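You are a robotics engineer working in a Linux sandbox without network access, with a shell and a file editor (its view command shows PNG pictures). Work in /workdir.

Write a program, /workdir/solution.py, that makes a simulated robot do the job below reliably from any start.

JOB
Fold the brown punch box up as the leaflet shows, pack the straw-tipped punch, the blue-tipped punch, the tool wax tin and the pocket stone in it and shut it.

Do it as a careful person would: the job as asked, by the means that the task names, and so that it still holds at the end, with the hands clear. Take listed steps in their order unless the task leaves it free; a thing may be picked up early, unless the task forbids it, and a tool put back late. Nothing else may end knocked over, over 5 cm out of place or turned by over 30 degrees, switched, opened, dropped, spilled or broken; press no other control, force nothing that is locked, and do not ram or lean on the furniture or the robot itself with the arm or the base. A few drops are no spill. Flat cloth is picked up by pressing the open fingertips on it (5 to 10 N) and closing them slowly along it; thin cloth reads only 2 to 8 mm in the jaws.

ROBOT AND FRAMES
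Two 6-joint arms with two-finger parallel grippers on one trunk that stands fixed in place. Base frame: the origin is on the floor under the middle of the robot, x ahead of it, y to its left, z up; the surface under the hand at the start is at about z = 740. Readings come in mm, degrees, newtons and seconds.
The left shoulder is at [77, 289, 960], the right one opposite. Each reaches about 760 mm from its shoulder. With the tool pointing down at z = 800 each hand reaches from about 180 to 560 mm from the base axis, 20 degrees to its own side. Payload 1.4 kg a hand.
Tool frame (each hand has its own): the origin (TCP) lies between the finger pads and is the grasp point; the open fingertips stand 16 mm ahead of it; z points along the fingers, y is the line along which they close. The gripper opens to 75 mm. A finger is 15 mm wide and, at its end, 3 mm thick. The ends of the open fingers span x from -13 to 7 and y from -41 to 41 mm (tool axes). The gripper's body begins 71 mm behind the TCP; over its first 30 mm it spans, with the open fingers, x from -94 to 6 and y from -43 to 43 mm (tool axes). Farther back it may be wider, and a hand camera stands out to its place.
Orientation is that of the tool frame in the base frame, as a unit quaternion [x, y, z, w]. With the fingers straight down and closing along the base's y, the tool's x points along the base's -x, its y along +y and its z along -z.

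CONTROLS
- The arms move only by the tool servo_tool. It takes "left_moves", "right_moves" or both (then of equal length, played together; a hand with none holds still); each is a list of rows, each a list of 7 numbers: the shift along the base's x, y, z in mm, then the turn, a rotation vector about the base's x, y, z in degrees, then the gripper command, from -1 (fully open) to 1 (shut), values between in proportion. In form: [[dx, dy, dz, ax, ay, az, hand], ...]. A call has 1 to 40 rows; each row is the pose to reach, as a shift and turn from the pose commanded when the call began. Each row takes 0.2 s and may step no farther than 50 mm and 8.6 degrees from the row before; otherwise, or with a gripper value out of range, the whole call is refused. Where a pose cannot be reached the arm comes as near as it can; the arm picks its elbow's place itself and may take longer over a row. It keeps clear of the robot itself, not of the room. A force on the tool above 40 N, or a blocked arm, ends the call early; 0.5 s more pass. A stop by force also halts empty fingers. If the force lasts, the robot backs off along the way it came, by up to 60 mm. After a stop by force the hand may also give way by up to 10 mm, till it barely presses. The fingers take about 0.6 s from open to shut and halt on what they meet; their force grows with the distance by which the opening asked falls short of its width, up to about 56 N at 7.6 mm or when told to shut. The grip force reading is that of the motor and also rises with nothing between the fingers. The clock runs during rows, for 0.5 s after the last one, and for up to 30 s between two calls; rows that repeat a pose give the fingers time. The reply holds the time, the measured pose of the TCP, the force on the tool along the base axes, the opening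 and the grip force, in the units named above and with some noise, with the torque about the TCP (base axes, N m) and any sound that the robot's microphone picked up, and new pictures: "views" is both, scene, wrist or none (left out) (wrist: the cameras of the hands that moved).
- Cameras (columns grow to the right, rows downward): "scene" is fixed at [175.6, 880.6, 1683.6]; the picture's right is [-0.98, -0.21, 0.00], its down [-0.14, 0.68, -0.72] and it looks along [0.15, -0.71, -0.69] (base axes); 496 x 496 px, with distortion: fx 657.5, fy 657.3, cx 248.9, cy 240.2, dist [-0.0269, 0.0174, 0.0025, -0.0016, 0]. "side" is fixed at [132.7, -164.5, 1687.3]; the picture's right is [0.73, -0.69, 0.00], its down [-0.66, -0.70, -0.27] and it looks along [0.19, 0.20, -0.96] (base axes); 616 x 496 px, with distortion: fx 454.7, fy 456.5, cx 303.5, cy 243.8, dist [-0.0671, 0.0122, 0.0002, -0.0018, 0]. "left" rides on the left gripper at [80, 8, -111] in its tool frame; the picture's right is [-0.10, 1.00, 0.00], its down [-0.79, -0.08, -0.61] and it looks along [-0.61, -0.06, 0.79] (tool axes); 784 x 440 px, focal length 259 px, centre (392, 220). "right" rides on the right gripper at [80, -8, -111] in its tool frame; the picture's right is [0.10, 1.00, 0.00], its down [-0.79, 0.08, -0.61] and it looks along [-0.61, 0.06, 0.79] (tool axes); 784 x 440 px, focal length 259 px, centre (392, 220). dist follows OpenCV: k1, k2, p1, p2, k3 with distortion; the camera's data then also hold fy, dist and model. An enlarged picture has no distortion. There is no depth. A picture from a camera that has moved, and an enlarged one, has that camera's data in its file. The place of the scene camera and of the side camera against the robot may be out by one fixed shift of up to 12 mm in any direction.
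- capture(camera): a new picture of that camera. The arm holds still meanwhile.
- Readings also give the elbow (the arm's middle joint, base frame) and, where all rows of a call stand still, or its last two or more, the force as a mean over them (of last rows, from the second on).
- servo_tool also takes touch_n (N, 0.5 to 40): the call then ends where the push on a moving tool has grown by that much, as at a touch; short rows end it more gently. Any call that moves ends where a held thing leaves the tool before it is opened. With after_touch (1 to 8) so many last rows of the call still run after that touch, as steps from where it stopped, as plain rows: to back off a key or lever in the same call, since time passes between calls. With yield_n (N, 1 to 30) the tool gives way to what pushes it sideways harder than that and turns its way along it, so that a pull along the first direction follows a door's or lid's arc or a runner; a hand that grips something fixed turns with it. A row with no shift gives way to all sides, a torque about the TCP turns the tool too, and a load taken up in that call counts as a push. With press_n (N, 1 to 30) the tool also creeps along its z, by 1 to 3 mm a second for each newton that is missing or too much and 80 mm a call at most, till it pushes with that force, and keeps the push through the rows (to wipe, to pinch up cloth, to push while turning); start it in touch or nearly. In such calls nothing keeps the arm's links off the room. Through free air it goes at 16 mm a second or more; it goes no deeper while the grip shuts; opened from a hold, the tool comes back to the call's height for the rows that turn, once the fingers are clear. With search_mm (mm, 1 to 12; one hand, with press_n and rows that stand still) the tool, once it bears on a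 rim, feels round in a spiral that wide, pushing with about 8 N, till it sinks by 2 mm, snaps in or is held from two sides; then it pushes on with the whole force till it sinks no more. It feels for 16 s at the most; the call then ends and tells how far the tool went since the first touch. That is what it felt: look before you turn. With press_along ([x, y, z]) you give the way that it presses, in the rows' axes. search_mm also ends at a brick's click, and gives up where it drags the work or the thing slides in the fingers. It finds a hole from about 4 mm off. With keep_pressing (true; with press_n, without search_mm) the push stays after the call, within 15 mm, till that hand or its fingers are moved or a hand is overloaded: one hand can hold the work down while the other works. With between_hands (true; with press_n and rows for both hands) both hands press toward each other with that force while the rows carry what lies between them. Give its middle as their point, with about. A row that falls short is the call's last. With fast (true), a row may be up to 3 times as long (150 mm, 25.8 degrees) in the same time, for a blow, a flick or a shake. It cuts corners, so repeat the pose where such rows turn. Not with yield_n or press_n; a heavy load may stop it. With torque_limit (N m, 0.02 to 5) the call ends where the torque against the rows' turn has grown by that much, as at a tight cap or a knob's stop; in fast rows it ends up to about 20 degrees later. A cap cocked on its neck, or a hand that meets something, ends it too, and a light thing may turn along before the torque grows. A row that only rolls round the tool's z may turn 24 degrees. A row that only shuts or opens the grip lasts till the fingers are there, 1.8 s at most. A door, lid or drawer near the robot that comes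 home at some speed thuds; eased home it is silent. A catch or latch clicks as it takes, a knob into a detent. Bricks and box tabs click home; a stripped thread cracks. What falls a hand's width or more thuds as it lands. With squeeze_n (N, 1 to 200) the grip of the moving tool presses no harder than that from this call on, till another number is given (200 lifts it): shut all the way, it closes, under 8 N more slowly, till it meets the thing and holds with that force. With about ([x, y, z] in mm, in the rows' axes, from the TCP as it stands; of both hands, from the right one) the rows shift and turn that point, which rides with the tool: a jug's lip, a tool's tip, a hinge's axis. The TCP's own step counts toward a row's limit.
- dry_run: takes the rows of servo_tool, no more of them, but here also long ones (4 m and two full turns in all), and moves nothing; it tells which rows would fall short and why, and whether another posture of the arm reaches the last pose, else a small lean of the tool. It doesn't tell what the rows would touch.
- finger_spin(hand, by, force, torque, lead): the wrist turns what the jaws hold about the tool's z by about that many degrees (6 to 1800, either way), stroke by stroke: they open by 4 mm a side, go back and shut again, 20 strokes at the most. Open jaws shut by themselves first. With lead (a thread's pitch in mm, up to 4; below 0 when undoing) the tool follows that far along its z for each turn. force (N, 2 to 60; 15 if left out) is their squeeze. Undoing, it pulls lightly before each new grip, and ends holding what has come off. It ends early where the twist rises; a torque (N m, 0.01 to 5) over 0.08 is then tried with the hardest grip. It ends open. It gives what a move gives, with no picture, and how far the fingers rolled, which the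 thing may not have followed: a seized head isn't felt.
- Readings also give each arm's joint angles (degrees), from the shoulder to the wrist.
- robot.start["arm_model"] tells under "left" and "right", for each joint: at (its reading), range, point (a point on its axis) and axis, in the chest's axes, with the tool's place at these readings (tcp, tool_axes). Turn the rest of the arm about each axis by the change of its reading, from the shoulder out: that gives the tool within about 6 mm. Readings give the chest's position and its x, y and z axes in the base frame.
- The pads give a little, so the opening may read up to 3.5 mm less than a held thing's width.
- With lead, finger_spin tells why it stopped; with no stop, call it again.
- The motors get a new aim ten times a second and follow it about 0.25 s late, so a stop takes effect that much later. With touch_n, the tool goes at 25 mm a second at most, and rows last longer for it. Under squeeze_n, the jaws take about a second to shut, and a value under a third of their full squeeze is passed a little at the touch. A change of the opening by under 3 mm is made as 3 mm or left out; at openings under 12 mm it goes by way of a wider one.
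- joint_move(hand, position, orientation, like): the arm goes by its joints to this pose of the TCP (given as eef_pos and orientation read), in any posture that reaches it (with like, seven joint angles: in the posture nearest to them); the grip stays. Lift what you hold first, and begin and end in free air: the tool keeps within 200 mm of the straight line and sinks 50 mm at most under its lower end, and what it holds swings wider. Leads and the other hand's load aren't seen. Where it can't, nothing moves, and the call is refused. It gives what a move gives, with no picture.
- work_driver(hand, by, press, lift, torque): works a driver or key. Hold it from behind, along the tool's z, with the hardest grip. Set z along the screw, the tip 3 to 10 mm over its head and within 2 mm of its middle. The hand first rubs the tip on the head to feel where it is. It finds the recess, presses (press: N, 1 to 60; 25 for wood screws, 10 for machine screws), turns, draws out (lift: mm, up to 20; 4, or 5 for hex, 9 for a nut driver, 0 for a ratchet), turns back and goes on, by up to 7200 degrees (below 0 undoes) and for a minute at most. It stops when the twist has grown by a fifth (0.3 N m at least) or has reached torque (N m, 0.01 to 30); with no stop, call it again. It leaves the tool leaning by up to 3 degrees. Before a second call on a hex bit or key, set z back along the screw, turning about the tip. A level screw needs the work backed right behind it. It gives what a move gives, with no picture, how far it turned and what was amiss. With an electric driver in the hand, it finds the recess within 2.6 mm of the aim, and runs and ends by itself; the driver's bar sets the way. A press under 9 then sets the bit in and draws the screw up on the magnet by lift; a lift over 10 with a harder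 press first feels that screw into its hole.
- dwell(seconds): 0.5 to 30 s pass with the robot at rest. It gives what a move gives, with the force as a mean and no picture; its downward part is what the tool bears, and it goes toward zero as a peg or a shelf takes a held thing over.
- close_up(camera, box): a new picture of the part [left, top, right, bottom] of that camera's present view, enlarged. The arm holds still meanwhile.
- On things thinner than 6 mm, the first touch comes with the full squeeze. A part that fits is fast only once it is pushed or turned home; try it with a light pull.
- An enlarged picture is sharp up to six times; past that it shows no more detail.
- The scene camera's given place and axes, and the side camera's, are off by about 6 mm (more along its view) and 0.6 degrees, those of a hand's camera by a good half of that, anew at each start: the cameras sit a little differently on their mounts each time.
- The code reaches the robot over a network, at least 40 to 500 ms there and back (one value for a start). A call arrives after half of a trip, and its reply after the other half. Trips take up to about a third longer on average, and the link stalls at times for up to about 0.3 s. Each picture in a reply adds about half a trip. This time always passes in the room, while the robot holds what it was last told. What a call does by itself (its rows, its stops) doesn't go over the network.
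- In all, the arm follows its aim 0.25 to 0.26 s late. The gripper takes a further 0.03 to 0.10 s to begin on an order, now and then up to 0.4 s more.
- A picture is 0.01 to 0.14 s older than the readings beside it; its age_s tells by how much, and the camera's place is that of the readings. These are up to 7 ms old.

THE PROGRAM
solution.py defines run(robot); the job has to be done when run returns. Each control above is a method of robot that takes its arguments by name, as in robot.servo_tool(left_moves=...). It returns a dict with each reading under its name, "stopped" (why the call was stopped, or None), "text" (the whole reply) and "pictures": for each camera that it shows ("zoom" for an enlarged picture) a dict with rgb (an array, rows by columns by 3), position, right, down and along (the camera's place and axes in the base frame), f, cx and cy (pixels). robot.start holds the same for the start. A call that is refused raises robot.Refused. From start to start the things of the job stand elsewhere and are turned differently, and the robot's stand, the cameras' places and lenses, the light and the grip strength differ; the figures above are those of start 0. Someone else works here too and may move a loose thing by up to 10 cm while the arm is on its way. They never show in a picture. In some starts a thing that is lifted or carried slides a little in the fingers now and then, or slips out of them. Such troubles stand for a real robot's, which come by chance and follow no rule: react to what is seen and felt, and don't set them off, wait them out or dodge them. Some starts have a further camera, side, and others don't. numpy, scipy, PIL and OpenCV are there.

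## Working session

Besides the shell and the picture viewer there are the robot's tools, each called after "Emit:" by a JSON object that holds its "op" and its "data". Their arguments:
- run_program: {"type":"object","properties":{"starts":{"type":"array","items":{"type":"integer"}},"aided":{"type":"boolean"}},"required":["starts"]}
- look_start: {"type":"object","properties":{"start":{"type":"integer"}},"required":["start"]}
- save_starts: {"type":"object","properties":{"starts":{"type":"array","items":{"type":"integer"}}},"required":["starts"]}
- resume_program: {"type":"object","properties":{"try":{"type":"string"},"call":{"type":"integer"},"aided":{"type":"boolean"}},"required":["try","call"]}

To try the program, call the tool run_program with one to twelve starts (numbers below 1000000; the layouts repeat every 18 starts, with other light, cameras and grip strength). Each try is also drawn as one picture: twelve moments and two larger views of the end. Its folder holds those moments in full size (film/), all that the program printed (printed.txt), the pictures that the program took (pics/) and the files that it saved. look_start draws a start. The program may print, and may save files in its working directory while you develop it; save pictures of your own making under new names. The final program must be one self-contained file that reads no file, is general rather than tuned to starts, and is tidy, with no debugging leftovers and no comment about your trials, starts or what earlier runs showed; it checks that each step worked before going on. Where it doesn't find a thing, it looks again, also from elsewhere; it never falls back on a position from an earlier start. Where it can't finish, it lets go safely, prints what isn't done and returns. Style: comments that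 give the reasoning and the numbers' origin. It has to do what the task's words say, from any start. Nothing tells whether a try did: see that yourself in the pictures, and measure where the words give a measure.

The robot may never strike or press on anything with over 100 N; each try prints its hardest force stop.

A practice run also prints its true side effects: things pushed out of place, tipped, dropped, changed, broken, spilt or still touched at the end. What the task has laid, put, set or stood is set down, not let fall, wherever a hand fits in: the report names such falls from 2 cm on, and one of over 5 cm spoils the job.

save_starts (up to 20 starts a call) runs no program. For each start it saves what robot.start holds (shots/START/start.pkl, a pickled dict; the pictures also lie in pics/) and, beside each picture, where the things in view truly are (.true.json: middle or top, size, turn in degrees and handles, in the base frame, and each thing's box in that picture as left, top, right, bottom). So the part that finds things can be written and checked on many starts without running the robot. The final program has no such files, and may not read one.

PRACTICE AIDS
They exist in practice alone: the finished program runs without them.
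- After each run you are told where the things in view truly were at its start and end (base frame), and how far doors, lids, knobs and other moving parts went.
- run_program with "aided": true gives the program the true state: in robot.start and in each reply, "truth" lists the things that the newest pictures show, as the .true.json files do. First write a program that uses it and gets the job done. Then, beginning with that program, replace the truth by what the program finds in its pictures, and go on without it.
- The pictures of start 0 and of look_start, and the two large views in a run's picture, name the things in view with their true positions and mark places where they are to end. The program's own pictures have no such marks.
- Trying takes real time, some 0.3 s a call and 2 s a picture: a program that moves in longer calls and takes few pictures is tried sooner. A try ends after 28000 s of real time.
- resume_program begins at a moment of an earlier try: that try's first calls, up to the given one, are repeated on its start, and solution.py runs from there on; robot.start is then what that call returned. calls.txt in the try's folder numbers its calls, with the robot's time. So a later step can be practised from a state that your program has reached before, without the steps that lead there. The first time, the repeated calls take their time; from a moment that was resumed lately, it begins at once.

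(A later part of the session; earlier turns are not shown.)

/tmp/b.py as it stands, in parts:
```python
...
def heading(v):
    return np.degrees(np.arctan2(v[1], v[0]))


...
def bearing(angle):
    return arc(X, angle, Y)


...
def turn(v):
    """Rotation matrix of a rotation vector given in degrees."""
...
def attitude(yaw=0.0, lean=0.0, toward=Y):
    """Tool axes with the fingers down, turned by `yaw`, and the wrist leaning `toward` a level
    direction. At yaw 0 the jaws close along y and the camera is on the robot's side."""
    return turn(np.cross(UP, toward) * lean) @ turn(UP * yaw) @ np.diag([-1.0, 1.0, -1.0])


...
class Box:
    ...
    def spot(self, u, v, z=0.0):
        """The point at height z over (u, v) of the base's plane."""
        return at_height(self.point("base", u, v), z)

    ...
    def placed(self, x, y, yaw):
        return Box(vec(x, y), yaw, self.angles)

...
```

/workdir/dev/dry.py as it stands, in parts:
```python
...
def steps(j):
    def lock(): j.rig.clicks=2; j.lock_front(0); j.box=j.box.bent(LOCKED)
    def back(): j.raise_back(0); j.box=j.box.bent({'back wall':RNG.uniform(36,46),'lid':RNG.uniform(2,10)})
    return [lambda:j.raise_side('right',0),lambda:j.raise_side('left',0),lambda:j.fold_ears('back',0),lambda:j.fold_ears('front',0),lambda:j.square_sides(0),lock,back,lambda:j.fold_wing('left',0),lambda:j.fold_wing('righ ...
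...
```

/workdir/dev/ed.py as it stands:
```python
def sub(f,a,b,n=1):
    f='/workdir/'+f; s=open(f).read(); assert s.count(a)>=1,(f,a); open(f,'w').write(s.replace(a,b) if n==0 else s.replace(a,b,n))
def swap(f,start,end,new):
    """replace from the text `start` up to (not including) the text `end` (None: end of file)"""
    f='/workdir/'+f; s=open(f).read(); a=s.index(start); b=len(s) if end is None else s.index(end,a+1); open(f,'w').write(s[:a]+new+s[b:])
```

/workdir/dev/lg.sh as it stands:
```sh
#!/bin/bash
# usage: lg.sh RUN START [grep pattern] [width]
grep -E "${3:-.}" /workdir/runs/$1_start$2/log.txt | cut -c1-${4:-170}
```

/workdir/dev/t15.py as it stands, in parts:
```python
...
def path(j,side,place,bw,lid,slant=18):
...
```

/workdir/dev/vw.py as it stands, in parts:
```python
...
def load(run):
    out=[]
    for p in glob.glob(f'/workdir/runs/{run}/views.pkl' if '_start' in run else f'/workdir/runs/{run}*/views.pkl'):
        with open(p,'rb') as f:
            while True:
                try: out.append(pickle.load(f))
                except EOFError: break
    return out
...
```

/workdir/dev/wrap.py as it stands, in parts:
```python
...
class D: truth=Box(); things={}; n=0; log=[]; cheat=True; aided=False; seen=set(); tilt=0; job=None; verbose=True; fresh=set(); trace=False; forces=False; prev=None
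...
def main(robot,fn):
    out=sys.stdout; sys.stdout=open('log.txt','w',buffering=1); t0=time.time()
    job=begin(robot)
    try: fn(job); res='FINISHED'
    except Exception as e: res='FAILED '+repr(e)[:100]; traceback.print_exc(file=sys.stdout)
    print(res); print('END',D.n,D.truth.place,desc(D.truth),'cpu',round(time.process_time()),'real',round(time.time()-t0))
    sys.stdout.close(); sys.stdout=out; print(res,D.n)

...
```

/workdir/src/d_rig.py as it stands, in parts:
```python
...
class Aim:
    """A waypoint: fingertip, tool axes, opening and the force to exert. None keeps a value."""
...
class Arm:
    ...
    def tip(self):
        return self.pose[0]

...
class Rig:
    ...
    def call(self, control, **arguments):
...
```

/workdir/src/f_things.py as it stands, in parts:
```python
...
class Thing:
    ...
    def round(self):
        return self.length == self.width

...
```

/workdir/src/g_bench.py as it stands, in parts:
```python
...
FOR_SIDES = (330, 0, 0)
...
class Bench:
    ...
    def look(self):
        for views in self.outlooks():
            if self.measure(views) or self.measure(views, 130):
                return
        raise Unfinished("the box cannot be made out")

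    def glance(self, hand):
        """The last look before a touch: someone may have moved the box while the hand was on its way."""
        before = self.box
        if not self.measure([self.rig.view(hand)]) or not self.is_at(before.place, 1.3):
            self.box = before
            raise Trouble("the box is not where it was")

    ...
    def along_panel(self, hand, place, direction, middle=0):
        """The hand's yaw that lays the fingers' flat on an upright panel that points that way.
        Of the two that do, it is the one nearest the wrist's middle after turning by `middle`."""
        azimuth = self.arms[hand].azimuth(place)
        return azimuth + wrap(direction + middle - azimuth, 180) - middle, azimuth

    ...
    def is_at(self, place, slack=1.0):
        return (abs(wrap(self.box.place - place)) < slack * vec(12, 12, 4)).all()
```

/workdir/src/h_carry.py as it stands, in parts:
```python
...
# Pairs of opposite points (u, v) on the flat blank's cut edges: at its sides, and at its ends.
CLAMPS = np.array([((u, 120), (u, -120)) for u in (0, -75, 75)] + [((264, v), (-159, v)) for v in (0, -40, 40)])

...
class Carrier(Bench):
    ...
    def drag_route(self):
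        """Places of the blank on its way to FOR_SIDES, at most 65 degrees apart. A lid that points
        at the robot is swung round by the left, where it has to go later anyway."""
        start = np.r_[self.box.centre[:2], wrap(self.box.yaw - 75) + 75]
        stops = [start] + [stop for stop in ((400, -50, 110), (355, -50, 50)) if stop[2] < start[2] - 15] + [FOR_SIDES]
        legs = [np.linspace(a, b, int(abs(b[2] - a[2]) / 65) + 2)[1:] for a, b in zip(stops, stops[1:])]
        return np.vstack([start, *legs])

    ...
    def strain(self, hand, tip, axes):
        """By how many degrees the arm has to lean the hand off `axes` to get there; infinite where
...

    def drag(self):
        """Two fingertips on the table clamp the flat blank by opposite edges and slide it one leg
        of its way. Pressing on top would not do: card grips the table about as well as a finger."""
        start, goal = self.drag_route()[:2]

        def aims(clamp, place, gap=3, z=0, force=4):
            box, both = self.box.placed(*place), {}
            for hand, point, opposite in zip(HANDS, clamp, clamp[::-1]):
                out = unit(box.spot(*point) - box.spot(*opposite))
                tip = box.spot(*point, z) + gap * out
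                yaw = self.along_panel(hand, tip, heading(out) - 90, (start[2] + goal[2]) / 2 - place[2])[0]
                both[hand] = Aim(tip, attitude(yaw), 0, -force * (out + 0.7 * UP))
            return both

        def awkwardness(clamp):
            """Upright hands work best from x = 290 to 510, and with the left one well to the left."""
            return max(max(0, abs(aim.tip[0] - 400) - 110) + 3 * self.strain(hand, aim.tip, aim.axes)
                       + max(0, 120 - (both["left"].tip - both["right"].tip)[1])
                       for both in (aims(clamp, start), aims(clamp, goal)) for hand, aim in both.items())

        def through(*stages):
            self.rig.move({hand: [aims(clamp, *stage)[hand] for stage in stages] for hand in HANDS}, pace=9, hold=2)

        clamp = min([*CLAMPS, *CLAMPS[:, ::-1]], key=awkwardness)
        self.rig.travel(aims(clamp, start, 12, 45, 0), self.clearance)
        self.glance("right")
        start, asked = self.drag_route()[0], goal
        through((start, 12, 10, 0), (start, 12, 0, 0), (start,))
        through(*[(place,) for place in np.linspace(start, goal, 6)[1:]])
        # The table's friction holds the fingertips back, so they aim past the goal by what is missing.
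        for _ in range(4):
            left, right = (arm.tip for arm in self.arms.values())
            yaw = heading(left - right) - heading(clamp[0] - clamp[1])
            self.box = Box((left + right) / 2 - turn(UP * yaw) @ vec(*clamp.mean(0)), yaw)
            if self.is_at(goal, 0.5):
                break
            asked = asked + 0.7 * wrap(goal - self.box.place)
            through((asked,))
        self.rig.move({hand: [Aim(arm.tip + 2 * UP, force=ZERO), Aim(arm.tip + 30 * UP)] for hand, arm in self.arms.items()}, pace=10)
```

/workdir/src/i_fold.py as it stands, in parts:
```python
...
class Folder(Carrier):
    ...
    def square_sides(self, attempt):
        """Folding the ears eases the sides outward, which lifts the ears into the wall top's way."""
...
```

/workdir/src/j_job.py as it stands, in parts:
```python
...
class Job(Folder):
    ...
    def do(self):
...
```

```bash
cd /workdir; dev/lg.sh 077 5 'MARK' | head -4;  dev/lg.sh 077 8 'MARK' | head -4; cat > solution.py <<'F'
import sys; sys.path[:0]=['/workdir/dev']
from wrap import *
D.cheat=False
def f(job):
    sd=job.rig.send
    def send(steps,**k):
        if sys._getframe(2).f_code.co_name!='through': return sd(steps,**k)
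        for i in range(0,len(steps),5):
            sd(steps[i:i+5],**k)
            job.rig.call('capture',camera='scene'); tr=D.truth
            print(' ',tr.place-np.r_[job.off[:2],0],' | '.join(f"{h[0]} loc {(a.tip+job.off*[1,1,0]-tr.centre*[1,1,0])@turn(UP*tr.yaw)} F {a.force}" for h,a in job.arms.items()))
        print()
    job.rig.send=send
    print(job.box.place, job.drag_route()[1]); job.drag()
def run(robot): main(robot,f)
F
```

```text
MARK raising the right side #0 call 104 t 162.5
MARK moving the box #0 call 105 t 163.5
MARK moving the box #1 call 120 t 197.4
MARK moving the box #2 call 135 t 229.1
MARK raising the right side #0 call 100 t 163.2
MARK moving the box #0 call 101 t 164.3
MARK moving the box #1 call 113 t 187.3
MARK moving the box #2 call 127 t 220.0
```

Emit:
{"op": "resume_program", "data": {"try": "077_start5", "call": 120, "aided": true}}

```text
start 5: the program ran to its end; ended at 223 s after 27 calls; force stops 0; side effects: none; picture: runs/078_start5/film.png
truly, at the start (base frame, mm): brown punch box middle [508.0, -148.0, 741.0], turned 55.0 degrees; straw-tipped punch middle [411.0, 84.0, 749.0], turned 12.0 degrees; brown punch box inside top [506.0, -147.0, 743.0], turned 55.0 degrees; blue-tipped punch middle [547.0, 95.0, 748.0], turned -145.0 degrees; tool wax tin middle [525.0, -419.0, 749.0], turned 170.0 degrees; pocket stone middle [440.0, -368.0, 748.0], turned 64.0 degrees; folded blue t-shirt middle [540.0, 458.0, 769.0], turned -89.0 degrees; folded blue t-shirt middle [536.0, 448.0, 749.0], turned -91.0 degrees; brown punch box right lid wing middle [418.0, 22.0, 741.0], turned to 0.0 degrees (shut 90.0, open 0.0)
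truly, at the end (base frame, mm): brown punch box middle [358.0, -57.0, 742.0], turned -39.0 degrees; straw-tipped punch middle [584.0, 206.0, 749.0], turned 90.0 degrees; brown punch box inside top [359.0, -55.0, 743.0], turned -39.0 degrees; blue-tipped punch middle [540.0, 234.0, 748.0], turned -91.0 degrees; tool wax tin middle [525.0, -419.0, 749.0], turned 170.0 degrees; pocket stone middle [439.0, -396.0, 748.0], turned -1.0 degrees; brown punch box inner wall middle [271.0, -164.0, 742.0], turned to -0.0 degrees (shut 90.0, open 0.0); brown punch box lid flap middle [513.0, 134.0, 742.0], turned to 0.1 degrees (shut 90.0, open 0.0); brown punch box wall top middle [287.0, -144.0, 742.0], turned to 0.0 degrees (shut 90.0, open 0.0); brown punch box front wall middle [303.0, -124.0, 742.0], turned to 0.2 degrees (shut 90.0, open 0.0); brown punch box right front ear middle [379.0, -189.0, 742.0], turned to 0.0 degrees (shut 90.0, open 0.0); brown punch box lid middle [464.0, 74.0, 742.0], turned to 0.2 degrees (shut 90.0, open 0.0); brown punch box right lid wing middle [535.0, 20.0, 742.0], turned to 0.1 degrees (shut 90.0, open 0.0); brown punch box left front ear middle [225.0, -64.0, 742.0], turned to 0.0 degrees (shut 90.0, open 0.0); brown punch box left lid wing middle [397.0, 132.0, 742.0], turned to 0.0 degrees (shut 90.0, open 0.0); brown punch box right side middle [435.0, -119.0, 742.0], turned to 0.0 degrees (shut 90.0, open 0.0)
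truly, parts that move: brown punch box right lid wing turns from 90 (shut) to 0 (open) degrees: 0 at the start, 0 to 0.1 on the way, 0.1 at the end; brown punch box left back ear turns from 90 (shut) to 0 (open) degrees: 0 at the start, 0 to 0 on the way, 0 at the end; brown punch box left side turns from 90 (shut) to 0 (open) degrees: -0 at the start, -0 to 0.1 on the way, -0 at the end; brown punch box back wall turns from 90 (shut) to 0 (open) degrees: -0 at the start, -0.1 to -0 on the way, -0 at the end; brown punch box left lid wing turns from 90 (shut) to 0 (open) degrees: 0 at the start, 0 to 0 on the way, 0 at the end; brown punch box right back ear turns from 90 (shut) to 0 (open) degrees: 0 at the start, 0 to 0 on the way, 0 at the end; brown punch box lid turns from 90 (shut) to 0 (open) degrees: -0 at the start, -0 to 0.3 on the way, 0.2 at the end; brown punch box lid flap turns from 90 (shut) to 0 (open) degrees: 0 at the start, -0.1 to 0.1 on the way, 0.1 at the end
FINISHED 147
```

Emit:
{"op": "resume_program", "data": {"try": "077_start8", "call": 113, "aided": true}}

```text
start 8: the program ran to its end; ended at 211 s after 20 calls; force stops 0; side effects: punch box back is still touched; picture: runs/079_start8/film.png
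truly, at the start (base frame, mm): brown punch box middle [432.0, 108.0, 741.0], turned 109.0 degrees; straw-tipped punch middle [285.0, 329.0, 749.0], turned 34.0 degrees; brown punch box inside top [430.0, 108.0, 743.0], turned 109.0 degrees; blue-tipped punch middle [279.0, 236.0, 748.0], turned -18.0 degrees; tool wax tin middle [378.0, -185.0, 749.0], turned -155.0 degrees; pocket stone middle [458.0, -149.0, 748.0], turned -146.0 degrees; brown punch box right side middle [399.0, 202.0, 741.0], turned to -0.0 degrees (shut 90.0, open 0.0); brown punch box right back ear middle [318.0, 173.0, 741.0], turned to 0.0 degrees (shut 90.0, open 0.0); brown punch box right front ear middle [483.0, 231.0, 741.0], turned to -0.0 degrees (shut 90.0, open 0.0); brown punch box back wall middle [350.0, 80.0, 741.0], turned to -0.0 degrees (shut 90.0, open 0.0); brown punch box right lid wing middle [241.0, 135.0, 741.0], turned to 0.0 degrees (shut 90.0, open 0.0); brown punch box front wall middle [514.0, 137.0, 741.0], turned to -0.0 degrees (shut 90.0, open 0.0); brown punch box wall top middle [538.0, 146.0, 741.0], turned to -0.0 degrees (shut 90.0, open 0.0); brown punch box lid middle [273.0, 52.0, 741.0], turned to -0.0 degrees (shut 90.0, open 0.0); brown punch box inner wall middle [562.0, 154.0, 741.0], turned to 0.0 degrees (shut 90.0, open 0.0); brown punch box left side middle [465.0, 15.0, 741.0], turned to -0.0 degrees (shut 90.0, open 0.0)
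truly, at the end (base frame, mm): brown punch box middle [397.0, -48.0, 742.0], turned 52.0 degrees; straw-tipped punch middle [285.0, 329.0, 749.0], turned 34.0 degrees; brown punch box inside top [395.0, -47.0, 743.0], turned 52.0 degrees; blue-tipped punch middle [413.0, 337.0, 748.0], turned 0.0 degrees; tool wax tin middle [328.0, -311.0, 749.0], turned -155.0 degrees; pocket stone middle [521.0, -233.0, 748.0], turned -88.0 degrees; brown punch box back wall middle [328.0, 5.0, 742.0], turned to -0.0 degrees (shut 90.0, open 0.0); brown punch box right side middle [458.0, 30.0, 742.0], turned to -0.0 degrees (shut 90.0, open 0.0); brown punch box right back ear middle [390.0, 83.0, 742.0], turned to 0.1 degrees (shut 90.0, open 0.0); brown punch box lid middle [264.0, 55.0, 742.0], turned to 0.0 degrees (shut 90.0, open 0.0); brown punch box left back ear middle [268.0, -73.0, 742.0], turned to 0.4 degrees (shut 90.0, open 0.0); brown punch box left lid wing middle [207.0, -13.0, 742.0], turned to 0.0 degrees (shut 90.0, open 0.0); brown punch box right front ear middle [528.0, -25.0, 742.0], turned to 0.0 degrees (shut 90.0, open 0.0); brown punch box left side middle [336.0, -127.0, 742.0], turned to 0.0 degrees (shut 90.0, open 0.0); brown punch box right lid wing middle [317.0, 127.0, 742.0], turned to 0.0 degrees (shut 90.0, open 0.0); brown punch box lid flap middle [204.0, 102.0, 742.0], turned to 0.0 degrees (shut 90.0, open 0.0)
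truly, parts that move: brown punch box right side turns from 90 (shut) to 0 (open) degrees: -0 at the start, -0.1 to -0 on the way, -0 at the end; brown punch box right back ear turns from 90 (shut) to 0 (open) degrees: 0 at the start, 0 to 0.7 on the way, 0.1 at the end; brown punch box right front ear turns from 90 (shut) to 0 (open) degrees: -0 at the start, -0 to -0 on the way, 0 at the end; brown punch box back wall turns from 90 (shut) to 0 (open) degrees: -0 at the start, -0 to -0 on the way, -0 at the end; brown punch box right lid wing turns from 90 (shut) to 0 (open) degrees: 0 at the start, 0 to 0 on the way, 0 at the end; brown punch box front wall turns from 90 (shut) to 0 (open) degrees: -0 at the start, -0 to -0 on the way, 0 at the end; brown punch box wall top turns from 90 (shut) to 0 (open) degrees: -0 at the start, -0 to -0 on the way, 0 at the end; brown punch box lid turns from 90 (shut) to 0 (open) degrees: -0 at the start, -0 to -0 on the way, 0 at the end
FAILED Trouble('stopped in row 2 (left hand): the arm was blocked (hand on something outside); the commande 133
```

```bash
cd /workdir; cat runs/078_start5/log.txt runs/079_start8/log.txt | cut -c1-200
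```

```text
[388.3 -48.5 105.7] [355. -50.  50.]
  124 drag/glance ok n181 0.98 d[-5.9  4.8  0.7] 
  [390.8 -46.8 105. ] l loc [275.5 -32.8   7.9] F [-0.2 -0.2 -3.3] | r loc [-171.9  -39.2    6.5] F [ 0.3  0.  -2.4]
  [389.8 -44.8 105. ] l loc [263.9 -32.8   1. ] F [ 0.8 -3.8 -3.7] | r loc [-163.   -40.4    1.2] F [-0.9  3.6 -3.7]

  [385.8 -44.8  99. ] l loc [264.3 -31.2   1.3] F [ 2.1 -3.7 -2.7] | r loc [-163.8  -40.    -0.4] F [-1.2  3.1 -1.8]
  [379.8 -45.8  91. ] l loc [264.4 -27.9   1. ] F [ 2.4 -4.3 -2.5] | r loc [-163.4  -41.    -0.5] F [-0.9  3.2 -1.4]
  [378.8 -46.8  83. ] l loc [263.2 -32.6   0.7] F [ 1.4 -4.9 -2.5] | r loc [-163.7  -39.9   -0.3] F [-1.   3.6 -1.1]
  [371.8 -46.8  73. ] l loc [261.8 -34.8   0.9] F [ 0.4 -4.9 -3.8] | r loc [-164.3  -37.8   -0.5] F [ 0.1  3.9 -1.4]
  [358.8 -43.8  66. ] l loc [265.2 -60.1  16.9] F [-0.8 -5.3 -5.1] | r loc [-164.5  -38.9   -0.7] F [ 0.7  3.6 -0.9]
  [353.8 -44.8  56. ] l loc [262.6 -33.   -2.5] F [ 0.9 -6.2 -5.9] | r loc [-164.6  -40.3   -0.6] F [ 1.2  4.  -0.2]
  [352.8 -43.8  56. ] l loc [263.4 -38.8   1.5] F [ 0.7 -6.  -6.9] | r loc [-164.9  -40.2   -0.8] F [ 1.3  3.9 -0. ]

  [350.8 -43.8  53. ] l loc [263.4 -40.9   0.6] F [ 0.  -6.5 -3.7] | r loc [-165.7  -38.8   -0.5] F [ 1.8  3.6 -1.2]

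  [353.8 -46.8  51. ] l loc [264.  -38.9   0.5] F [ 0.5 -6.8 -4.3] | r loc [-164.9  -39.7   -0.4] F [ 2.1  3.7 -2.2]

FINISHED
END 147 [358. -57.  51.]  cpu 2 real 44
[417.8  24.6 152.9] [400. -50. 110.]
  116 drag/glance ok n164 0.92 d[ 2.6 -3.8  0.4] 
  [416.6  24.4 152. ] l loc [  69.6 -131.1    3.8] F [ 0.1  0.  -1.4] | r loc [ 66.9 131.5   7.8] F [ 0.9 -0.  -3.6]
  [415.6  21.4 152. ] l loc [  67.8 -120.2   -0.1] F [-1.4 -2.6 -4.4] | r loc [67.2 86.8  7.2] F [ 0.1  0.6 -1.7]

  [408.6   1.4 151. ] l loc [  65.1 -123.4    0.9] F [ 0.2 -2.3 -4.5] | r loc [90.3 67.2  7.3] F [ 0.7  0.5 -2.9]
  [404.6 -14.6 149. ] l loc [  56.4 -123.9    1.1] F [ 1.2 -3.1 -4.2] | r loc [103.1  54.2   4.7] F [ 0.2  0.4 -1.2]
  [399.6 -31.6 146. ] l loc [  44.1 -124.3    1.8] F [ 1.5 -3.2 -4.4] | r loc [112.   40.7   4.3] F [ 0.5  0.3 -2.9]
  [396.6 -38.6 145. ] l loc [  36.6 -125.3    1.6] F [ 1.6 -3.2 -3.9] | r loc [113.7  35.6   3.2] F [ 0.3  0.2 -1.7]

  [394.6 -45.6 143. ] l loc [  31.8 -126.1    2.1] F [ 2.6 -4.9 -5.6] | r loc [106.7  33.    3.2] F [ 0.8  0.  -3.4]
  [394.6 -46.6 143. ] l loc [  30.9 -126.     1.3] F [ 2.6 -4.7 -5.3] | r loc [107.3  32.2   3.3] F [ 0.9  0.  -3.4]

  !! 133 servo_tool [] stopped in row 2 (left hand): the arm was blocked (hand on something outside); the commanded pose is now the measured one
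Traceback (most recent call last):
  File "/workdir/dev/wrap.py", line 108, in main
    try: fn(job); res='FINISHED'
         ~~^^^^^
  File "solution.py", line 14, in f
    print(job.box.place, job.drag_route()[1]); job.drag()
                                               ~~~~~~~~^^
  File "/workdir/src/h_carry.py", line 256, in drag
    through((asked,))
    ~~~~~~~^^^^^^^^^^
  File "/workdir/src/h_carry.py", line 240, in through
    self.rig.move({hand: [aims(clamp, *stage)[hand] for stage in stages] for hand in HANDS}, pace=9, hold=2)
    ~~~~~~~~~~~~~^^^^^^^^^^^^^^^^^^^^^^^^^^^^^^^^^^^^^^^^^^^^^^^^^^^^^^^^^^^^^^^^^^^^^^^^^^^^^^^^^^^^^^^^^^^
  File "/workdir/src/d_rig.py", line 267, in move
    self.send(steps + steps[-1:] * hold)
    ~~~~~~~~~^^^^^^^^^^^^^^^^^^^^^^^^^^^
  File "solution.py", line 9, in send
    sd(steps[i:i+5],**k)
    ~~^^^^^^^^^^^^^^^^^^
  File "/workdir/src/d_rig.py", line 235, in send
    raise Trouble(reply["stopped"] or "a pose was out of reach")
a_geom.Trouble: stopped in row 2 (left hand): the arm was blocked (hand on something outside); the commanded pose is now the measured one
FAILED Trouble('stopped in row 2 (left hand): the arm was blocked (hand on something outside); the commande
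END 133 [397. -48. 142.]  cpu 2 real 36
```

```bash
cd /workdir; python3 - <<'F'
import sys; sys.path.insert(0,'dev')
from ed import *
swap('src/h_carry.py','    def drag(self)','        # The table\'s friction','''    def drag(self):
        """Two fingertips on the table clamp the flat blank by opposite edges and slide it one leg
        of its way. Pressing on top would not do: card grips the table about as well as a finger."""
        start, goal = self.drag_route()[:2]
        halfway = self.box.placed(*(start + goal) / 2)

        def aims(clamp, place, gap=3, z=0, press=3.5, squeeze=4):
            box, both = self.box.placed(*place), {}
            for hand, point, across in zip(HANDS, clamp, clamp - clamp[::-1]):
                out = bearing(box.yaw + heading(across))
                yaw, azimuth = self.along_panel(hand, halfway.spot(*point), halfway.yaw + heading(across) - 90)
                yaw = np.clip(yaw + box.yaw - halfway.yaw, azimuth - 90, azimuth + 90)
                both[hand] = Aim(box.spot(*point, z) + gap * out, attitude(yaw), 0, -press * UP - squeeze * out)
            return both

        def awkwardness(clamp):
            """Upright hands work best from x = 290 to 510, and with the left one well to the left."""
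            return max(max(0, abs(aim.tip[0] - 400) - 110) + 3 * self.strain(hand, aim.tip, aim.axes)
                       + max(0, 110 - (both["left"].tip - both["right"].tip)[1])
                       for both in (aims(clamp, start), aims(clamp, goal)) for hand, aim in both.items())

        def through(*stages):
            self.rig.move({hand: [aims(clamp, *stage)[hand] for stage in stages] for hand in HANDS}, pace=9, hold=2)

        clamp = min([*CLAMPS, *CLAMPS[:, ::-1]], key=awkwardness)
        self.rig.travel(aims(clamp, start, 11, 45, 0, 0), self.clearance)
        self.glance("right")
        start, asked = self.drag_route()[0], goal
        through((start, 11, 10, 0, 0), (start, 11, 0, 0, 0), (start, 11, 0, 3.5, 0))
        through((start, 3, 0, 3.5, 0), (start, 3, 0, 3.5, 2), *[(place,) for place in np.linspace(start, goal, 6)])
''')
sub('src/h_carry.py','((400, -50, 110), (355, -50, 50))','((420, -50, 120), (360, -50, 55))')
sub('src/h_carry.py','at most 65 degrees apart','at most 75 degrees apart')
sub('src/h_carry.py','/ 65) + 2','/ 75) + 2')
F
cat dev/t11.py; cat > dev/t23.py <<'F'
from vw import *
import h_carry
P=[(435,44,-30),(360,-50,-3),(348,-24,9),(301,-8,19),(371,84,-5),(391,21,170),(443,-48,211),(508,-148,145),(432,108,199),(461,0,171),(400,0,90),(480,0,-80),(320,0,100),(320,50,-60),(500,0,60)]
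f=sorted(glob.glob('/workdir/dev/state2/*.pkl'),key=lambda f:-__import__('os').path.getmtime(f))[0]
import wrap as W
job=pickle.load(open(f,'rb'))[0]
class Stop(Exception): pass
for p in P:
    job.box=Box().placed(*p); print(p)
    for k in range(6):
        s,g=job.drag_route()[:2]; rec=[]
        def travel(goals,h): rec.append(goals)
        def move(paths,**k):
            rec.append({h:paths[h][-1] for h in HANDS})
            if len(rec)==3: raise Stop
        job.rig.travel,job.rig.move,job.glance=travel,move,lambda h:0
        try: job.drag()
        except Stop: pass
        print('   ',s,g,*[f"{h[0]} {r[h].tip[:2].round()} {heading(r[h].axes[:,1])-90:.0f} s{job.strain(h,r[h].tip*[1,1,0],r[h].axes):.0f}" for r in (rec[0],rec[2]) for h in HANDS])
        job.box=job.box.placed(*g)
        if job.is_at(FOR_SIDES): break
F
cd dev; OMP_NUM_THREADS=1 python3 t23.py
```

```text
from t1 import *
from j_job import *
import flat
class FR:
    def __init__(s,st): s.start=st
for s in range(18):
    S=pickle.load(open(f'shots/{s}/start.pkl','rb')); T=truth(s); job=Job(FR(S)); R,t=flat.boxpose(T); job.box=Box(t,heading(R[:,0])); TT={t['name']:t for t in T}
    for th in job.things: th.centre=np.array(TT[th.name]['centre'])-TABLE_TOP; th.yaw=TT[th.name]['yaw']
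    job.off_table=~((TABLE_GRID[...,0]>260)&(TABLE_GRID[...,1]>-375)&(TABLE_GRID[...,1]<(305 if s==5 else 350))&(TABLE_GRID[...,0]<(607 if s==6 else 640)))
    o=f'{s} legs {len(job.drag_route())-1}'; t0=time.time()
    for th in sorted(job.things,key=lambda t:-t.centre[0]):
        hand='left' if th.centre[1]>0 else 'right'
        if not touches(job.in_use(),th.footprint()): o+=f' | {th.name[:3]} stays'
        else:
          try:
            a,e,p=job.choose_grasp(th,hand,job.parking_places(th,hand)); o+=f' | {th.name[:3]} {np.degrees(np.arccos(-a[2,2])):.0f} {p[0]:.0f},{p[1]:.0f},{heading(e[:,1])-90:.0f}'; th.centre=p; th.yaw=heading(e[:,1])-90
          except Trouble as e: o+=f' | {th.name[:3]} NO {len(job.parking_places(th,hand))}'
    job.box=Box().placed(*FOR_PACKING); o+=' ||'
    for th in job.things:
        try: a,e,p=job.choose_grasp(th,'left' if th.centre[1]>0 else 'right',[(job.box.spot(*th.berth,3),job.box.yaw+90)]); o+=f' {np.degrees(np.arccos(-a[2,2])):.0f},{wrap(heading(e[:,1])-90):.0f}'
        except Trouble: o+=' NO'
    print(o,round(time.time()-t0,1))
(435, 44, -30)
    [435.  44. -30.] [330.   0.   0.] l [500. 157.] -30 s0 r [370. -69.] -30 s0 l [330. 123.] 0 s0 r [ 330. -123.] 0 s0
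(360, -50, -3)
    [360. -50.  -3.] [330.   0.   0.] l [367.  81.] -3 s0 r [ 353. -181.] -3 s0 l [330. 123.] 0 s0 r [ 330. -123.] 0 s0
(348, -24, 9)
    [348. -24.   9.] [330.   0.   0.] l [328. 105.] 9 s0 r [ 368. -153.] 9 s0 l [330. 123.] 0 s0 r [ 330. -123.] 0 s0
(301, -8, 19)
    [301.  -8.  19.] [330.   0.   0.] l [329. 140.] 19 s0 r [ 415. -107.] 19 s0 l [405. 123.] 0 s0 r [ 405. -123.] 0 s0
(371, 84, -5)
    [371.  84.  -5.] [330.   0.   0.] l [457. 208.] -5 s0 r [434. -53.] -5 s0 l [405. 123.] 0 s0 r [ 405. -123.] 0 s0
(391, 21, 170)
    [391.  21. 170.] [420. -50. 120.] l [340. 163.] -10 s0 r [294. -95.] -10 s0 l [489.  76.] -60 s0 r [276. -47.] -44 s0
    [420. -50. 120.] [360. -50.  55.] l [317. 208.] 30 s0 r [ 540. -177.] 30 s3 l [546. 146.] -35 s6 r [ 300. -206.] -35 s0
    [360. -50.  55.] [330.   0.   0.] l [296.  87.] 55 s0 r [510. -64.] 55 s6 l [405. 123.] 0 s0 r [ 405. -123.] 0 s0
(443, -48, 211)
    [443. -48. 211.] [431.5 -49.  165.5] l [311.  26.] 31 s0 r [ 446. -199.] 31 s0 l [390.  89.] -14 s0 r [ 328. -149.] -14 s0
    [431.5 -49.  165.5] [420. -50. 120.] l [392.  97.] -14 s0 r [ 326. -157.] -14 s0 l [489.  76.] -60 s0 r [276. -47.] -50 s0
    [420. -50. 120.] [360. -50.  55.] l [317. 208.] 30 s0 r [ 540. -177.] 30 s3 l [546. 146.] -35 s6 r [ 300. -206.] -35 s0
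    [360. -50.  55.] [330.   0.   0.] l [296.  87.] 55 s0 r [510. -64.] 55 s6 l [405. 123.] 0 s0 r [ 405. -123.] 0 s0
(508, -148, 145)
    [ 508. -148.  145.] [420. -50. 120.] l [522.   2.] -35 s15 r [ 371. -212.] -35 s0 l [489.  76.] -60 s0 r [276. -47.] -57 s0
    [420. -50. 120.] [360. -50.  55.] l [317. 208.] 30 s0 r [ 540. -177.] 30 s3 l [546. 146.] -35 s6 r [ 300. -206.] -35 s0
    [360. -50.  55.] [330.   0.   0.] l [296.  87.] 55 s0 r [510. -64.] 55 s6 l [405. 123.] 0 s0 r [ 405. -123.] 0 s0
(432, 108, 199)
    [432. 108. 199.] [426.   29.  159.5] l [318. 207.] 19 s0 r [404. -40.] 19 s0 l [399. 170.] -20 s0 r [313. -60.] -20 s0
    [426.   29.  159.5] [420. -50. 120.] l [402. 178.] -20 s0 r [310. -67.] -21 s0 l [489.  76.] -60 s0 r [276. -47.] -44 s0
    [420. -50. 120.] [360. -50.  55.] l [317. 208.] 30 s0 r [ 540. -177.] 30 s3 l [546. 146.] -35 s6 r [ 300. -206.] -35 s0
    [360. -50.  55.] [330.   0.   0.] l [296.  87.] 55 s0 r [510. -64.] 55 s6 l [405. 123.] 0 s0 r [ 405. -123.] 0 s0
(461, 0, 171)
    [461.   0. 171.] [420. -50. 120.] l [407. 141.] -9 s0 r [ 366. -118.] -9 s0 l [489.  76.] -60 s0 r [276. -47.] -50 s0
    [420. -50. 120.] [360. -50.  55.] l [317. 208.] 30 s0 r [ 540. -177.] 30 s3 l [546. 146.] -35 s6 r [ 300. -206.] -35 s0
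    [360. -50.  55.] [330.   0.   0.] l [296.  87.] 55 s0 r [510. -64.] 55 s6 l [405. 123.] 0 s0 r [ 405. -123.] 0 s0
(400, 0, 90)
    [400.   0.  90.] [360. -50.  55.] l [440. 275.] 0 s0 r [ 440. -170.] 0 s0 l [546. 146.] -35 s6 r [ 300. -206.] -35 s0
    [360. -50.  55.] [330.   0.   0.] l [296.  87.] 55 s0 r [510. -64.] 55 s6 l [405. 123.] 0 s0 r [ 405. -123.] 0 s0
(480, 0, -80)
    [480.   0. -80.] [405.   0. -40.] l [450. 167.] 10 s0 r [ 528. -271.] 10 s0 l [281. 104.] 50 s0 r [ 610. -172.] 50 s18
    [405.   0. -40.] [330.   0.   0.] l [489. 100.] -40 s0 r [ 321. -100.] -40 s0 l [330. 123.] 0 s0 r [ 330. -123.] 0 s0
(320, 0, 100)
    [320.   0. 100.] [360. -50.  55.] l [312. 278.] 10 s0 r [ 389. -160.] 10 s0 l [546. 146.] -35 s6 r [ 300. -206.] -35 s0
    [360. -50.  55.] [330.   0.   0.] l [296.  87.] 55 s0 r [510. -64.] 55 s6 l [405. 123.] 0 s0 r [ 405. -123.] 0 s0
(320, 50, -60)
    [320.  50. -60.] [330.   0.   0.] l [433. 116.] -60 s0 r [207. -16.] -44 sinf l [330. 123.] 0 s0 r [ 330. -123.] 0 s0
(500, 0, 60)
    [500.   0.  60.] [330.   0.   0.] l [387.  66.] 56 s0 r [613. -66.] 60 s27 l [330. 123.] 0 s0 r [ 330. -123.] 0 s0
```

```bash
cd /workdir; python3 - <<'F'
import sys; sys.path.insert(0,'dev')
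from ed import *
swap('src/h_carry.py','    def drag(self)','        # The table\'s friction','''    def clamp_aims(self, clamp, leg, place, gap=3, z=0, press=3.5, squeeze=4):
        """Each fingertip `gap` outside its edge of the blank, when that is at `place` on this leg."""
        box, halfway, aims = self.box.placed(*place), self.box.placed(*np.mean(leg, 0)), {}
        for hand, point, across in zip(HANDS, clamp, clamp - clamp[::-1]):
            out = bearing(box.yaw + heading(across))
            yaw, azimuth = self.along_panel(hand, halfway.spot(*point), halfway.yaw + heading(across) - 90)
            yaw = np.clip(yaw + box.yaw - halfway.yaw, azimuth - 90, azimuth + 90)
            aims[hand] = Aim(box.spot(*point, z) + gap * out, attitude(yaw), 0, -press * UP - squeeze * out)
        return aims

    def choose_clamp(self):
        """The edges to hold, and how far along the route they will do. Upright hands work best
        from x = 290 to 510, and with the left one well to the left."""
        start, goal = self.drag_route()[:2]
        options = []
        for clamp, share in product([*CLAMPS, *CLAMPS[:, ::-1]], (1, 0.6, 0.3)):
            leg, faults = (start, start + (goal - start) * share), [50 * (1 - share)]
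            for aims in (self.clamp_aims(clamp, leg, place) for place in leg):
                faults += [100 - (aims["left"].tip - aims["right"].tip)[1], *(abs(aim.tip[0] - 400) - 110 for aim in aims.values())]
                faults += [2 * self.strain(hand, aim.tip, aim.axes) for hand, aim in aims.items() if max(faults) < 150]
            options.append((np.linalg.norm(np.maximum(faults, 0)), clamp, leg[1]))
        return min(options, key=lambda option: option[0])[1:]

    def drag(self):
        """Two fingertips on the table clamp the flat blank by opposite edges and slide it one leg
        of its way. Pressing on top would not do: card grips the table about as well as a finger."""
        def through(*stages):
            aims = [self.clamp_aims(clamp, (start, goal), *stage) for stage in stages]
            self.rig.move({hand: [both[hand] for both in aims] for hand in HANDS}, pace=9, hold=2)

        clamp, goal = self.choose_clamp()
        start = self.drag_route()[0]
        self.rig.travel(self.clamp_aims(clamp, (start, goal), start, 11, 45, 0, 0), self.clearance)
        self.glance("right")
        start, asked = self.drag_route()[0], goal
        through((start, 11, 10, 0, 0), (start, 11, 0, 0, 0), (start, 11, 0, 3.5, 0))
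        through((start, 3, 0, 3.5, 0), (start, 3, 0, 3.5, 2), *[(place,) for place in np.linspace(start, goal, 6)])
''')
sub('src/h_carry.py','((420, -50, 120), (360, -50, 55))','((410, -50, 117), (352, -50, 57))')
sub('src/h_carry.py','for v in (0, -40, 40)])','for v in (0, -20, 20, -40, 40)])')
sub('src/h_carry.py','for u in (0, -75, 75)]','for u in (0, -40, 40, -75, 75)]')
F
cd dev; time OMP_NUM_THREADS=1 python3 t23.py | tail -42; cd ..; OMP_NUM_THREADS=1 PYTHONPATH=dev:src python3 dev/t11.py | grep -c NO
```

```text
    [360. -50.  -3.] [330.   0.   0.] l [367.  81.] -3 s0 r [ 353. -181.] -3 s0 l [330. 123.] 0 s0 r [ 330. -123.] 0 s0
(348, -24, 9)
    [348. -24.   9.] [330.   0.   0.] l [328. 105.] 9 s0 r [ 368. -153.] 9 s0 l [330. 123.] 0 s0 r [ 330. -123.] 0 s0
(301, -8, 19)
    [301.  -8.  19.] [330.   0.   0.] l [329. 140.] 19 s0 r [ 415. -107.] 19 s0 l [405. 123.] 0 s0 r [ 405. -123.] 0 s0
(371, 84, -5)
    [371.  84.  -5.] [330.   0.   0.] l [457. 208.] -5 s0 r [434. -53.] -5 s0 l [405. 123.] 0 s0 r [ 405. -123.] 0 s0
(391, 21, 170)
    [391.  21. 170.] [410. -50. 117.] l [374. 157.] -10 s0 r [ 329. -101.] -10 s0 l [501.  41.] -63 s6 r [282. -70.] -49 s0
    [410. -50. 117.] [352. -50.  57.] l [303. 204.] 27 s0 r [ 505. -192.] 27 s0 l [514. 163.] -33 s0 r [ 281. -197.] -33 s0
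    [352. -50.  57.] [330.   0.   0.] l [283.  84.] 57 s0 r [503. -58.] 57 s6 l [405. 123.] 0 s0 r [ 405. -123.] 0 s0
(443, -48, 211)
    [443. -48. 211.] [426.5 -49.  164. ] l [311.  26.] 31 s0 r [ 446. -199.] 31 s0 l [388.  90.] -16 s0 r [ 321. -147.] -16 s0
    [426.5 -49.  164. ] [410. -50. 117.] l [424.  88.] -16 s0 r [ 352. -164.] -16 s0 l [501.  41.] -63 s6 r [282. -70.] -55 s0
    [410. -50. 117.] [352. -50.  57.] l [303. 204.] 27 s0 r [ 505. -192.] 27 s0 l [514. 163.] -33 s0 r [ 281. -197.] -33 s0
    [352. -50.  57.] [330.   0.   0.] l [283.  84.] 57 s0 r [503. -58.] 57 s6 l [405. 123.] 0 s0 r [ 405. -123.] 0 s0
(508, -148, 145)
    [ 508. -148.  145.] [410. -50. 117.] l [522.   2.] -35 s15 r [ 371. -212.] -35 s0 l [499.  46.] -52 s6 r [ 306. -106.] -52 s0
    [410. -50. 117.] [352. -50.  57.] l [303. 204.] 27 s0 r [ 505. -192.] 27 s0 l [514. 163.] -33 s0 r [ 281. -197.] -33 s0
    [352. -50.  57.] [330.   0.   0.] l [283.  84.] 57 s0 r [503. -58.] 57 s6 l [405. 123.] 0 s0 r [ 405. -123.] 0 s0
(432, 108, 199)
    [432. 108. 199.] [421.  29. 158.] l [318. 207.] 19 s0 r [404. -40.] 19 s0 l [398. 171.] -22 s0 r [305. -57.] -22 s0
    [421.  29. 158.] [410. -50. 117.] l [433. 165.] -22 s0 r [335. -77.] -22 s0 l [501.  41.] -63 s6 r [282. -70.] -48 s0
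    [410. -50. 117.] [352. -50.  57.] l [303. 204.] 27 s0 r [ 505. -192.] 27 s0 l [514. 163.] -33 s0 r [ 281. -197.] -33 s0
    [352. -50.  57.] [330.   0.   0.] l [283.  84.] 57 s0 r [503. -58.] 57 s6 l [405. 123.] 0 s0 r [ 405. -123.] 0 s0
(461, 0, 171)
    [461.   0. 171.] [410. -50. 117.] l [442. 136.] -9 s0 r [ 401. -123.] -9 s0 l [501.  41.] -63 s6 r [282. -70.] -54 s0
    [410. -50. 117.] [352. -50.  57.] l [303. 204.] 27 s0 r [ 505. -192.] 27 s0 l [514. 163.] -33 s0 r [ 281. -197.] -33 s0
    [352. -50.  57.] [330.   0.   0.] l [283.  84.] 57 s0 r [503. -58.] 57 s6 l [405. 123.] 0 s0 r [ 405. -123.] 0 s0
(400, 0, 90)
    [400.   0.  90.] [352. -50.  57.] l [420. 275.] 0 s0 r [ 420. -170.] 0 s0 l [514. 163.] -33 s0 r [ 281. -197.] -33 s0
    [352. -50.  57.] [330.   0.   0.] l [283.  84.] 57 s0 r [503. -58.] 57 s6 l [405. 123.] 0 s0 r [ 405. -123.] 0 s0
(480, 0, -80)
    [480.   0. -80.] [405.   0. -40.] l [411. 160.] 10 s0 r [ 488. -278.] 10 s0 l [360. 135.] 22 s0 r [ 520. -263.] 22 s0
    [405.   0. -40.] [330.   0.   0.] l [459. 126.] -40 s0 r [290. -75.] -40 s0 l [290. 123.] 0 s0 r [ 290. -123.] 0 s0
(320, 0, 100)
    [320.   0. 100.] [352. -50.  57.] l [292. 274.] 10 s0 r [ 369. -164.] 10 s0 l [514. 163.] -33 s0 r [ 281. -197.] -33 s0
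    [352. -50.  57.] [330.   0.   0.] l [283.  84.] 57 s0 r [503. -58.] 57 s6 l [405. 123.] 0 s0 r [ 405. -123.] 0 s0
(320, 50, -60)
    [320.  50. -60.] [330.   0.   0.] l [244. -80.] -60 sinf r [471.  51.] -240 s6 l [ 296. -107.] -42 s0 r [461.  76.] -229 s6
(500, 0, 60)
    [500.   0.  60.] [330.   0.   0.] l [349.   1.] -120 s0 r [ 576. -130.] 60 s12 l [311.  41.] -136 s0 r [ 476. -142.] 42 s0
0
real	0m29.677s
user	0m28.828s
sys	0m0.118s
Traceback (most recent call last):
  File "/workdir/dev/t11.py", line 1, in <module>
    from t1 import *
  File "/workdir/dev/t1.py", line 2, in <module>
    from c_view import *
  File "/workdir/src/c_view.py", line 1, in <module>
    from b_box import *
  File "/workdir/src/b_box.py", line 1, in <module>
    from a_geom import *
  File "/workdir/src/a_geom.py", line 5, in <module>
    import cv2
ModuleNotFoundError: No module named 'cv2'
```

```bash
cd /workdir; sed -i 's/ for hand, aim in aims.items() if max(faults) < 150\]/ for hand, aim in aims.items()]/' src/h_carry.py; OMP_NUM_THREADS=1 python3 dev/t11.py | cut -c1-150 | grep -E 'NO|legs 4'; cat > solution.py <<'F'
import sys; sys.path[:0]=['/workdir/dev']
from wrap import *
D.cheat=False
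def f(job):
    D.trace='scene'; D.forces=True
    job.square_sides(0); job.look(); job.square_sides(1)
def run(robot): main(robot,f)
F
```

```text
1 legs 4 | blu 0 520,255,-90 | poc 0 515,-250,90 | too 0 330,-330,0 | str 0 570,265,90 || 0,-60 0,-60 0,-60 0,-60 0.5
8 legs 4 | poc 0 515,-240,-270 | too 0 330,-310,90 | str stays | blu 12 590,275,-270 || 0,-60 0,-60 0,-60 0,-60 0.8
```

Emit:
{"op": "resume_program", "data": {"try": "077_start14", "call": 254, "aided": true}}

```text
start 14: the program ran to its end; ended at 536 s after 60 calls; force stops 0; side effects: none; picture: runs/080_start14/film.png
truly, at the start (base frame, mm): brown punch box middle [348.0, -24.0, 741.0], turned -81.0 degrees; straw-tipped punch middle [258.0, 225.0, 749.0], turned -104.0 degrees; brown punch box inside top [349.0, -24.0, 743.0], turned -81.0 degrees; blue-tipped punch middle [464.0, 286.0, 748.0], turned -177.0 degrees; tool wax tin middle [366.0, -336.0, 749.0], turned -104.0 degrees; pocket stone middle [438.0, -200.0, 748.0], turned -123.0 degrees; brown punch box left side middle [332.0, 74.0, 741.0], turned to -0.0 degrees (shut 90.0, open 0.0); brown punch box right front ear middle [275.0, -136.0, 741.0], turned to -0.0 degrees (shut 90.0, open 0.0); brown punch box right side middle [363.0, -122.0, 741.0], turned to -0.0 degrees (shut 90.0, open 0.0); brown punch box left front ear middle [244.0, 60.0, 741.0], turned to -0.0 degrees (shut 90.0, open 0.0); brown punch box left back ear middle [417.0, 87.0, 741.0], turned to 0.0 degrees (shut 90.0, open 0.0); brown punch box front wall middle [262.0, -37.0, 741.0], turned to -0.0 degrees (shut 90.0, open 0.0); brown punch box wall top middle [236.0, -41.0, 741.0], turned to -0.0 degrees (shut 90.0, open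 0.0); brown punch box inner wall middle [211.0, -45.0, 741.0], turned to 0.0 degrees (shut 90.0, open 0.0); brown punch box right back ear middle [448.0, -108.0, 741.0], turned to 0.0 degrees (shut 90.0, open 0.0); brown punch box back wall middle [433.0, -10.0, 741.0], turned to -0.0 degrees (shut 90.0, open 0.0)
truly, at the end (base frame, mm): brown punch box middle [386.0, -52.0, 742.0], turned 0.0 degrees; straw-tipped punch middle [258.0, 225.0, 749.0], turned -104.0 degrees; brown punch box inside top [386.0, -50.0, 743.0], turned 0.0 degrees; blue-tipped punch middle [466.0, 340.0, 748.0], turned -180.0 degrees; tool wax tin middle [346.0, -348.0, 749.0], turned -104.0 degrees; pocket stone middle [526.0, -216.0, 748.0], turned -89.0 degrees; brown punch box left back ear middle [335.0, 6.0, 763.0], turned to 95.3 degrees (shut 90.0, open 0.0); brown punch box right side middle [478.0, -51.0, 757.0], turned to 44.3 degrees (shut 90.0, open 0.0); brown punch box right front ear middle [459.0, -116.0, 777.0], turned to 81.5 degrees (shut 90.0, open 0.0); brown punch box back wall middle [385.0, 35.0, 742.0], turned to 0.1 degrees (shut 90.0, open 0.0); brown punch box left side middle [310.0, -52.0, 764.0], turned to 92.0 degrees (shut 90.0, open 0.0); brown punch box right back ear middle [460.0, 10.0, 775.0], turned to 88.1 degrees (shut 90.0, open 0.0); brown punch box left front ear middle [339.0, -117.0, 763.0], turned to 81.9 degrees (shut 90.0, open 0.0); brown punch box lid middle [384.0, 117.0, 742.0], turned to -0.1 degrees (shut 90.0, open 0.0); brown punch box left lid wing middle [296.0, 119.0, 742.0], turned to 0.1 degrees (shut 90.0, open 0.0); brown punch box front wall middle [386.0, -138.0, 742.0], turned to -0.0 degrees (shut 90.0, open 0.0)
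truly, parts that move: brown punch box left side turns from 90 (shut) to 0 (open) degrees: -0 at the start, -0 to 158.8 on the way, 92 at the end; brown punch box right front ear turns from 90 (shut) to 0 (open) degrees: -0 at the start, -57.4 to 145.4 on the way, 81.5 at the end; brown punch box right side turns from 90 (shut) to 0 (open) degrees: -0 at the start, -0 to 154.3 on the way, 44.3 at the end; brown punch box left front ear turns from 90 (shut) to 0 (open) degrees: -0 at the start, -72 to 145.6 on the way, 81.9 at the end; brown punch box left back ear turns from 90 (shut) to 0 (open) degrees: 0 at the start, -72 to 168.5 on the way, 95.3 at the end; brown punch box front wall turns from 90 (shut) to 0 (open) degrees: -0 at the start, -0 to 0.4 on the way, -0 at the end; brown punch box wall top turns from 90 (shut) to 0 (open) degrees: -0 at the start, -0 to 0.2 on the way, 0.2 at the end; brown punch box inner wall turns from 90 (shut) to 0 (open) degrees: 0 at the start, 0 to 0 on the way, -0 at the end
FINISHED 314
```

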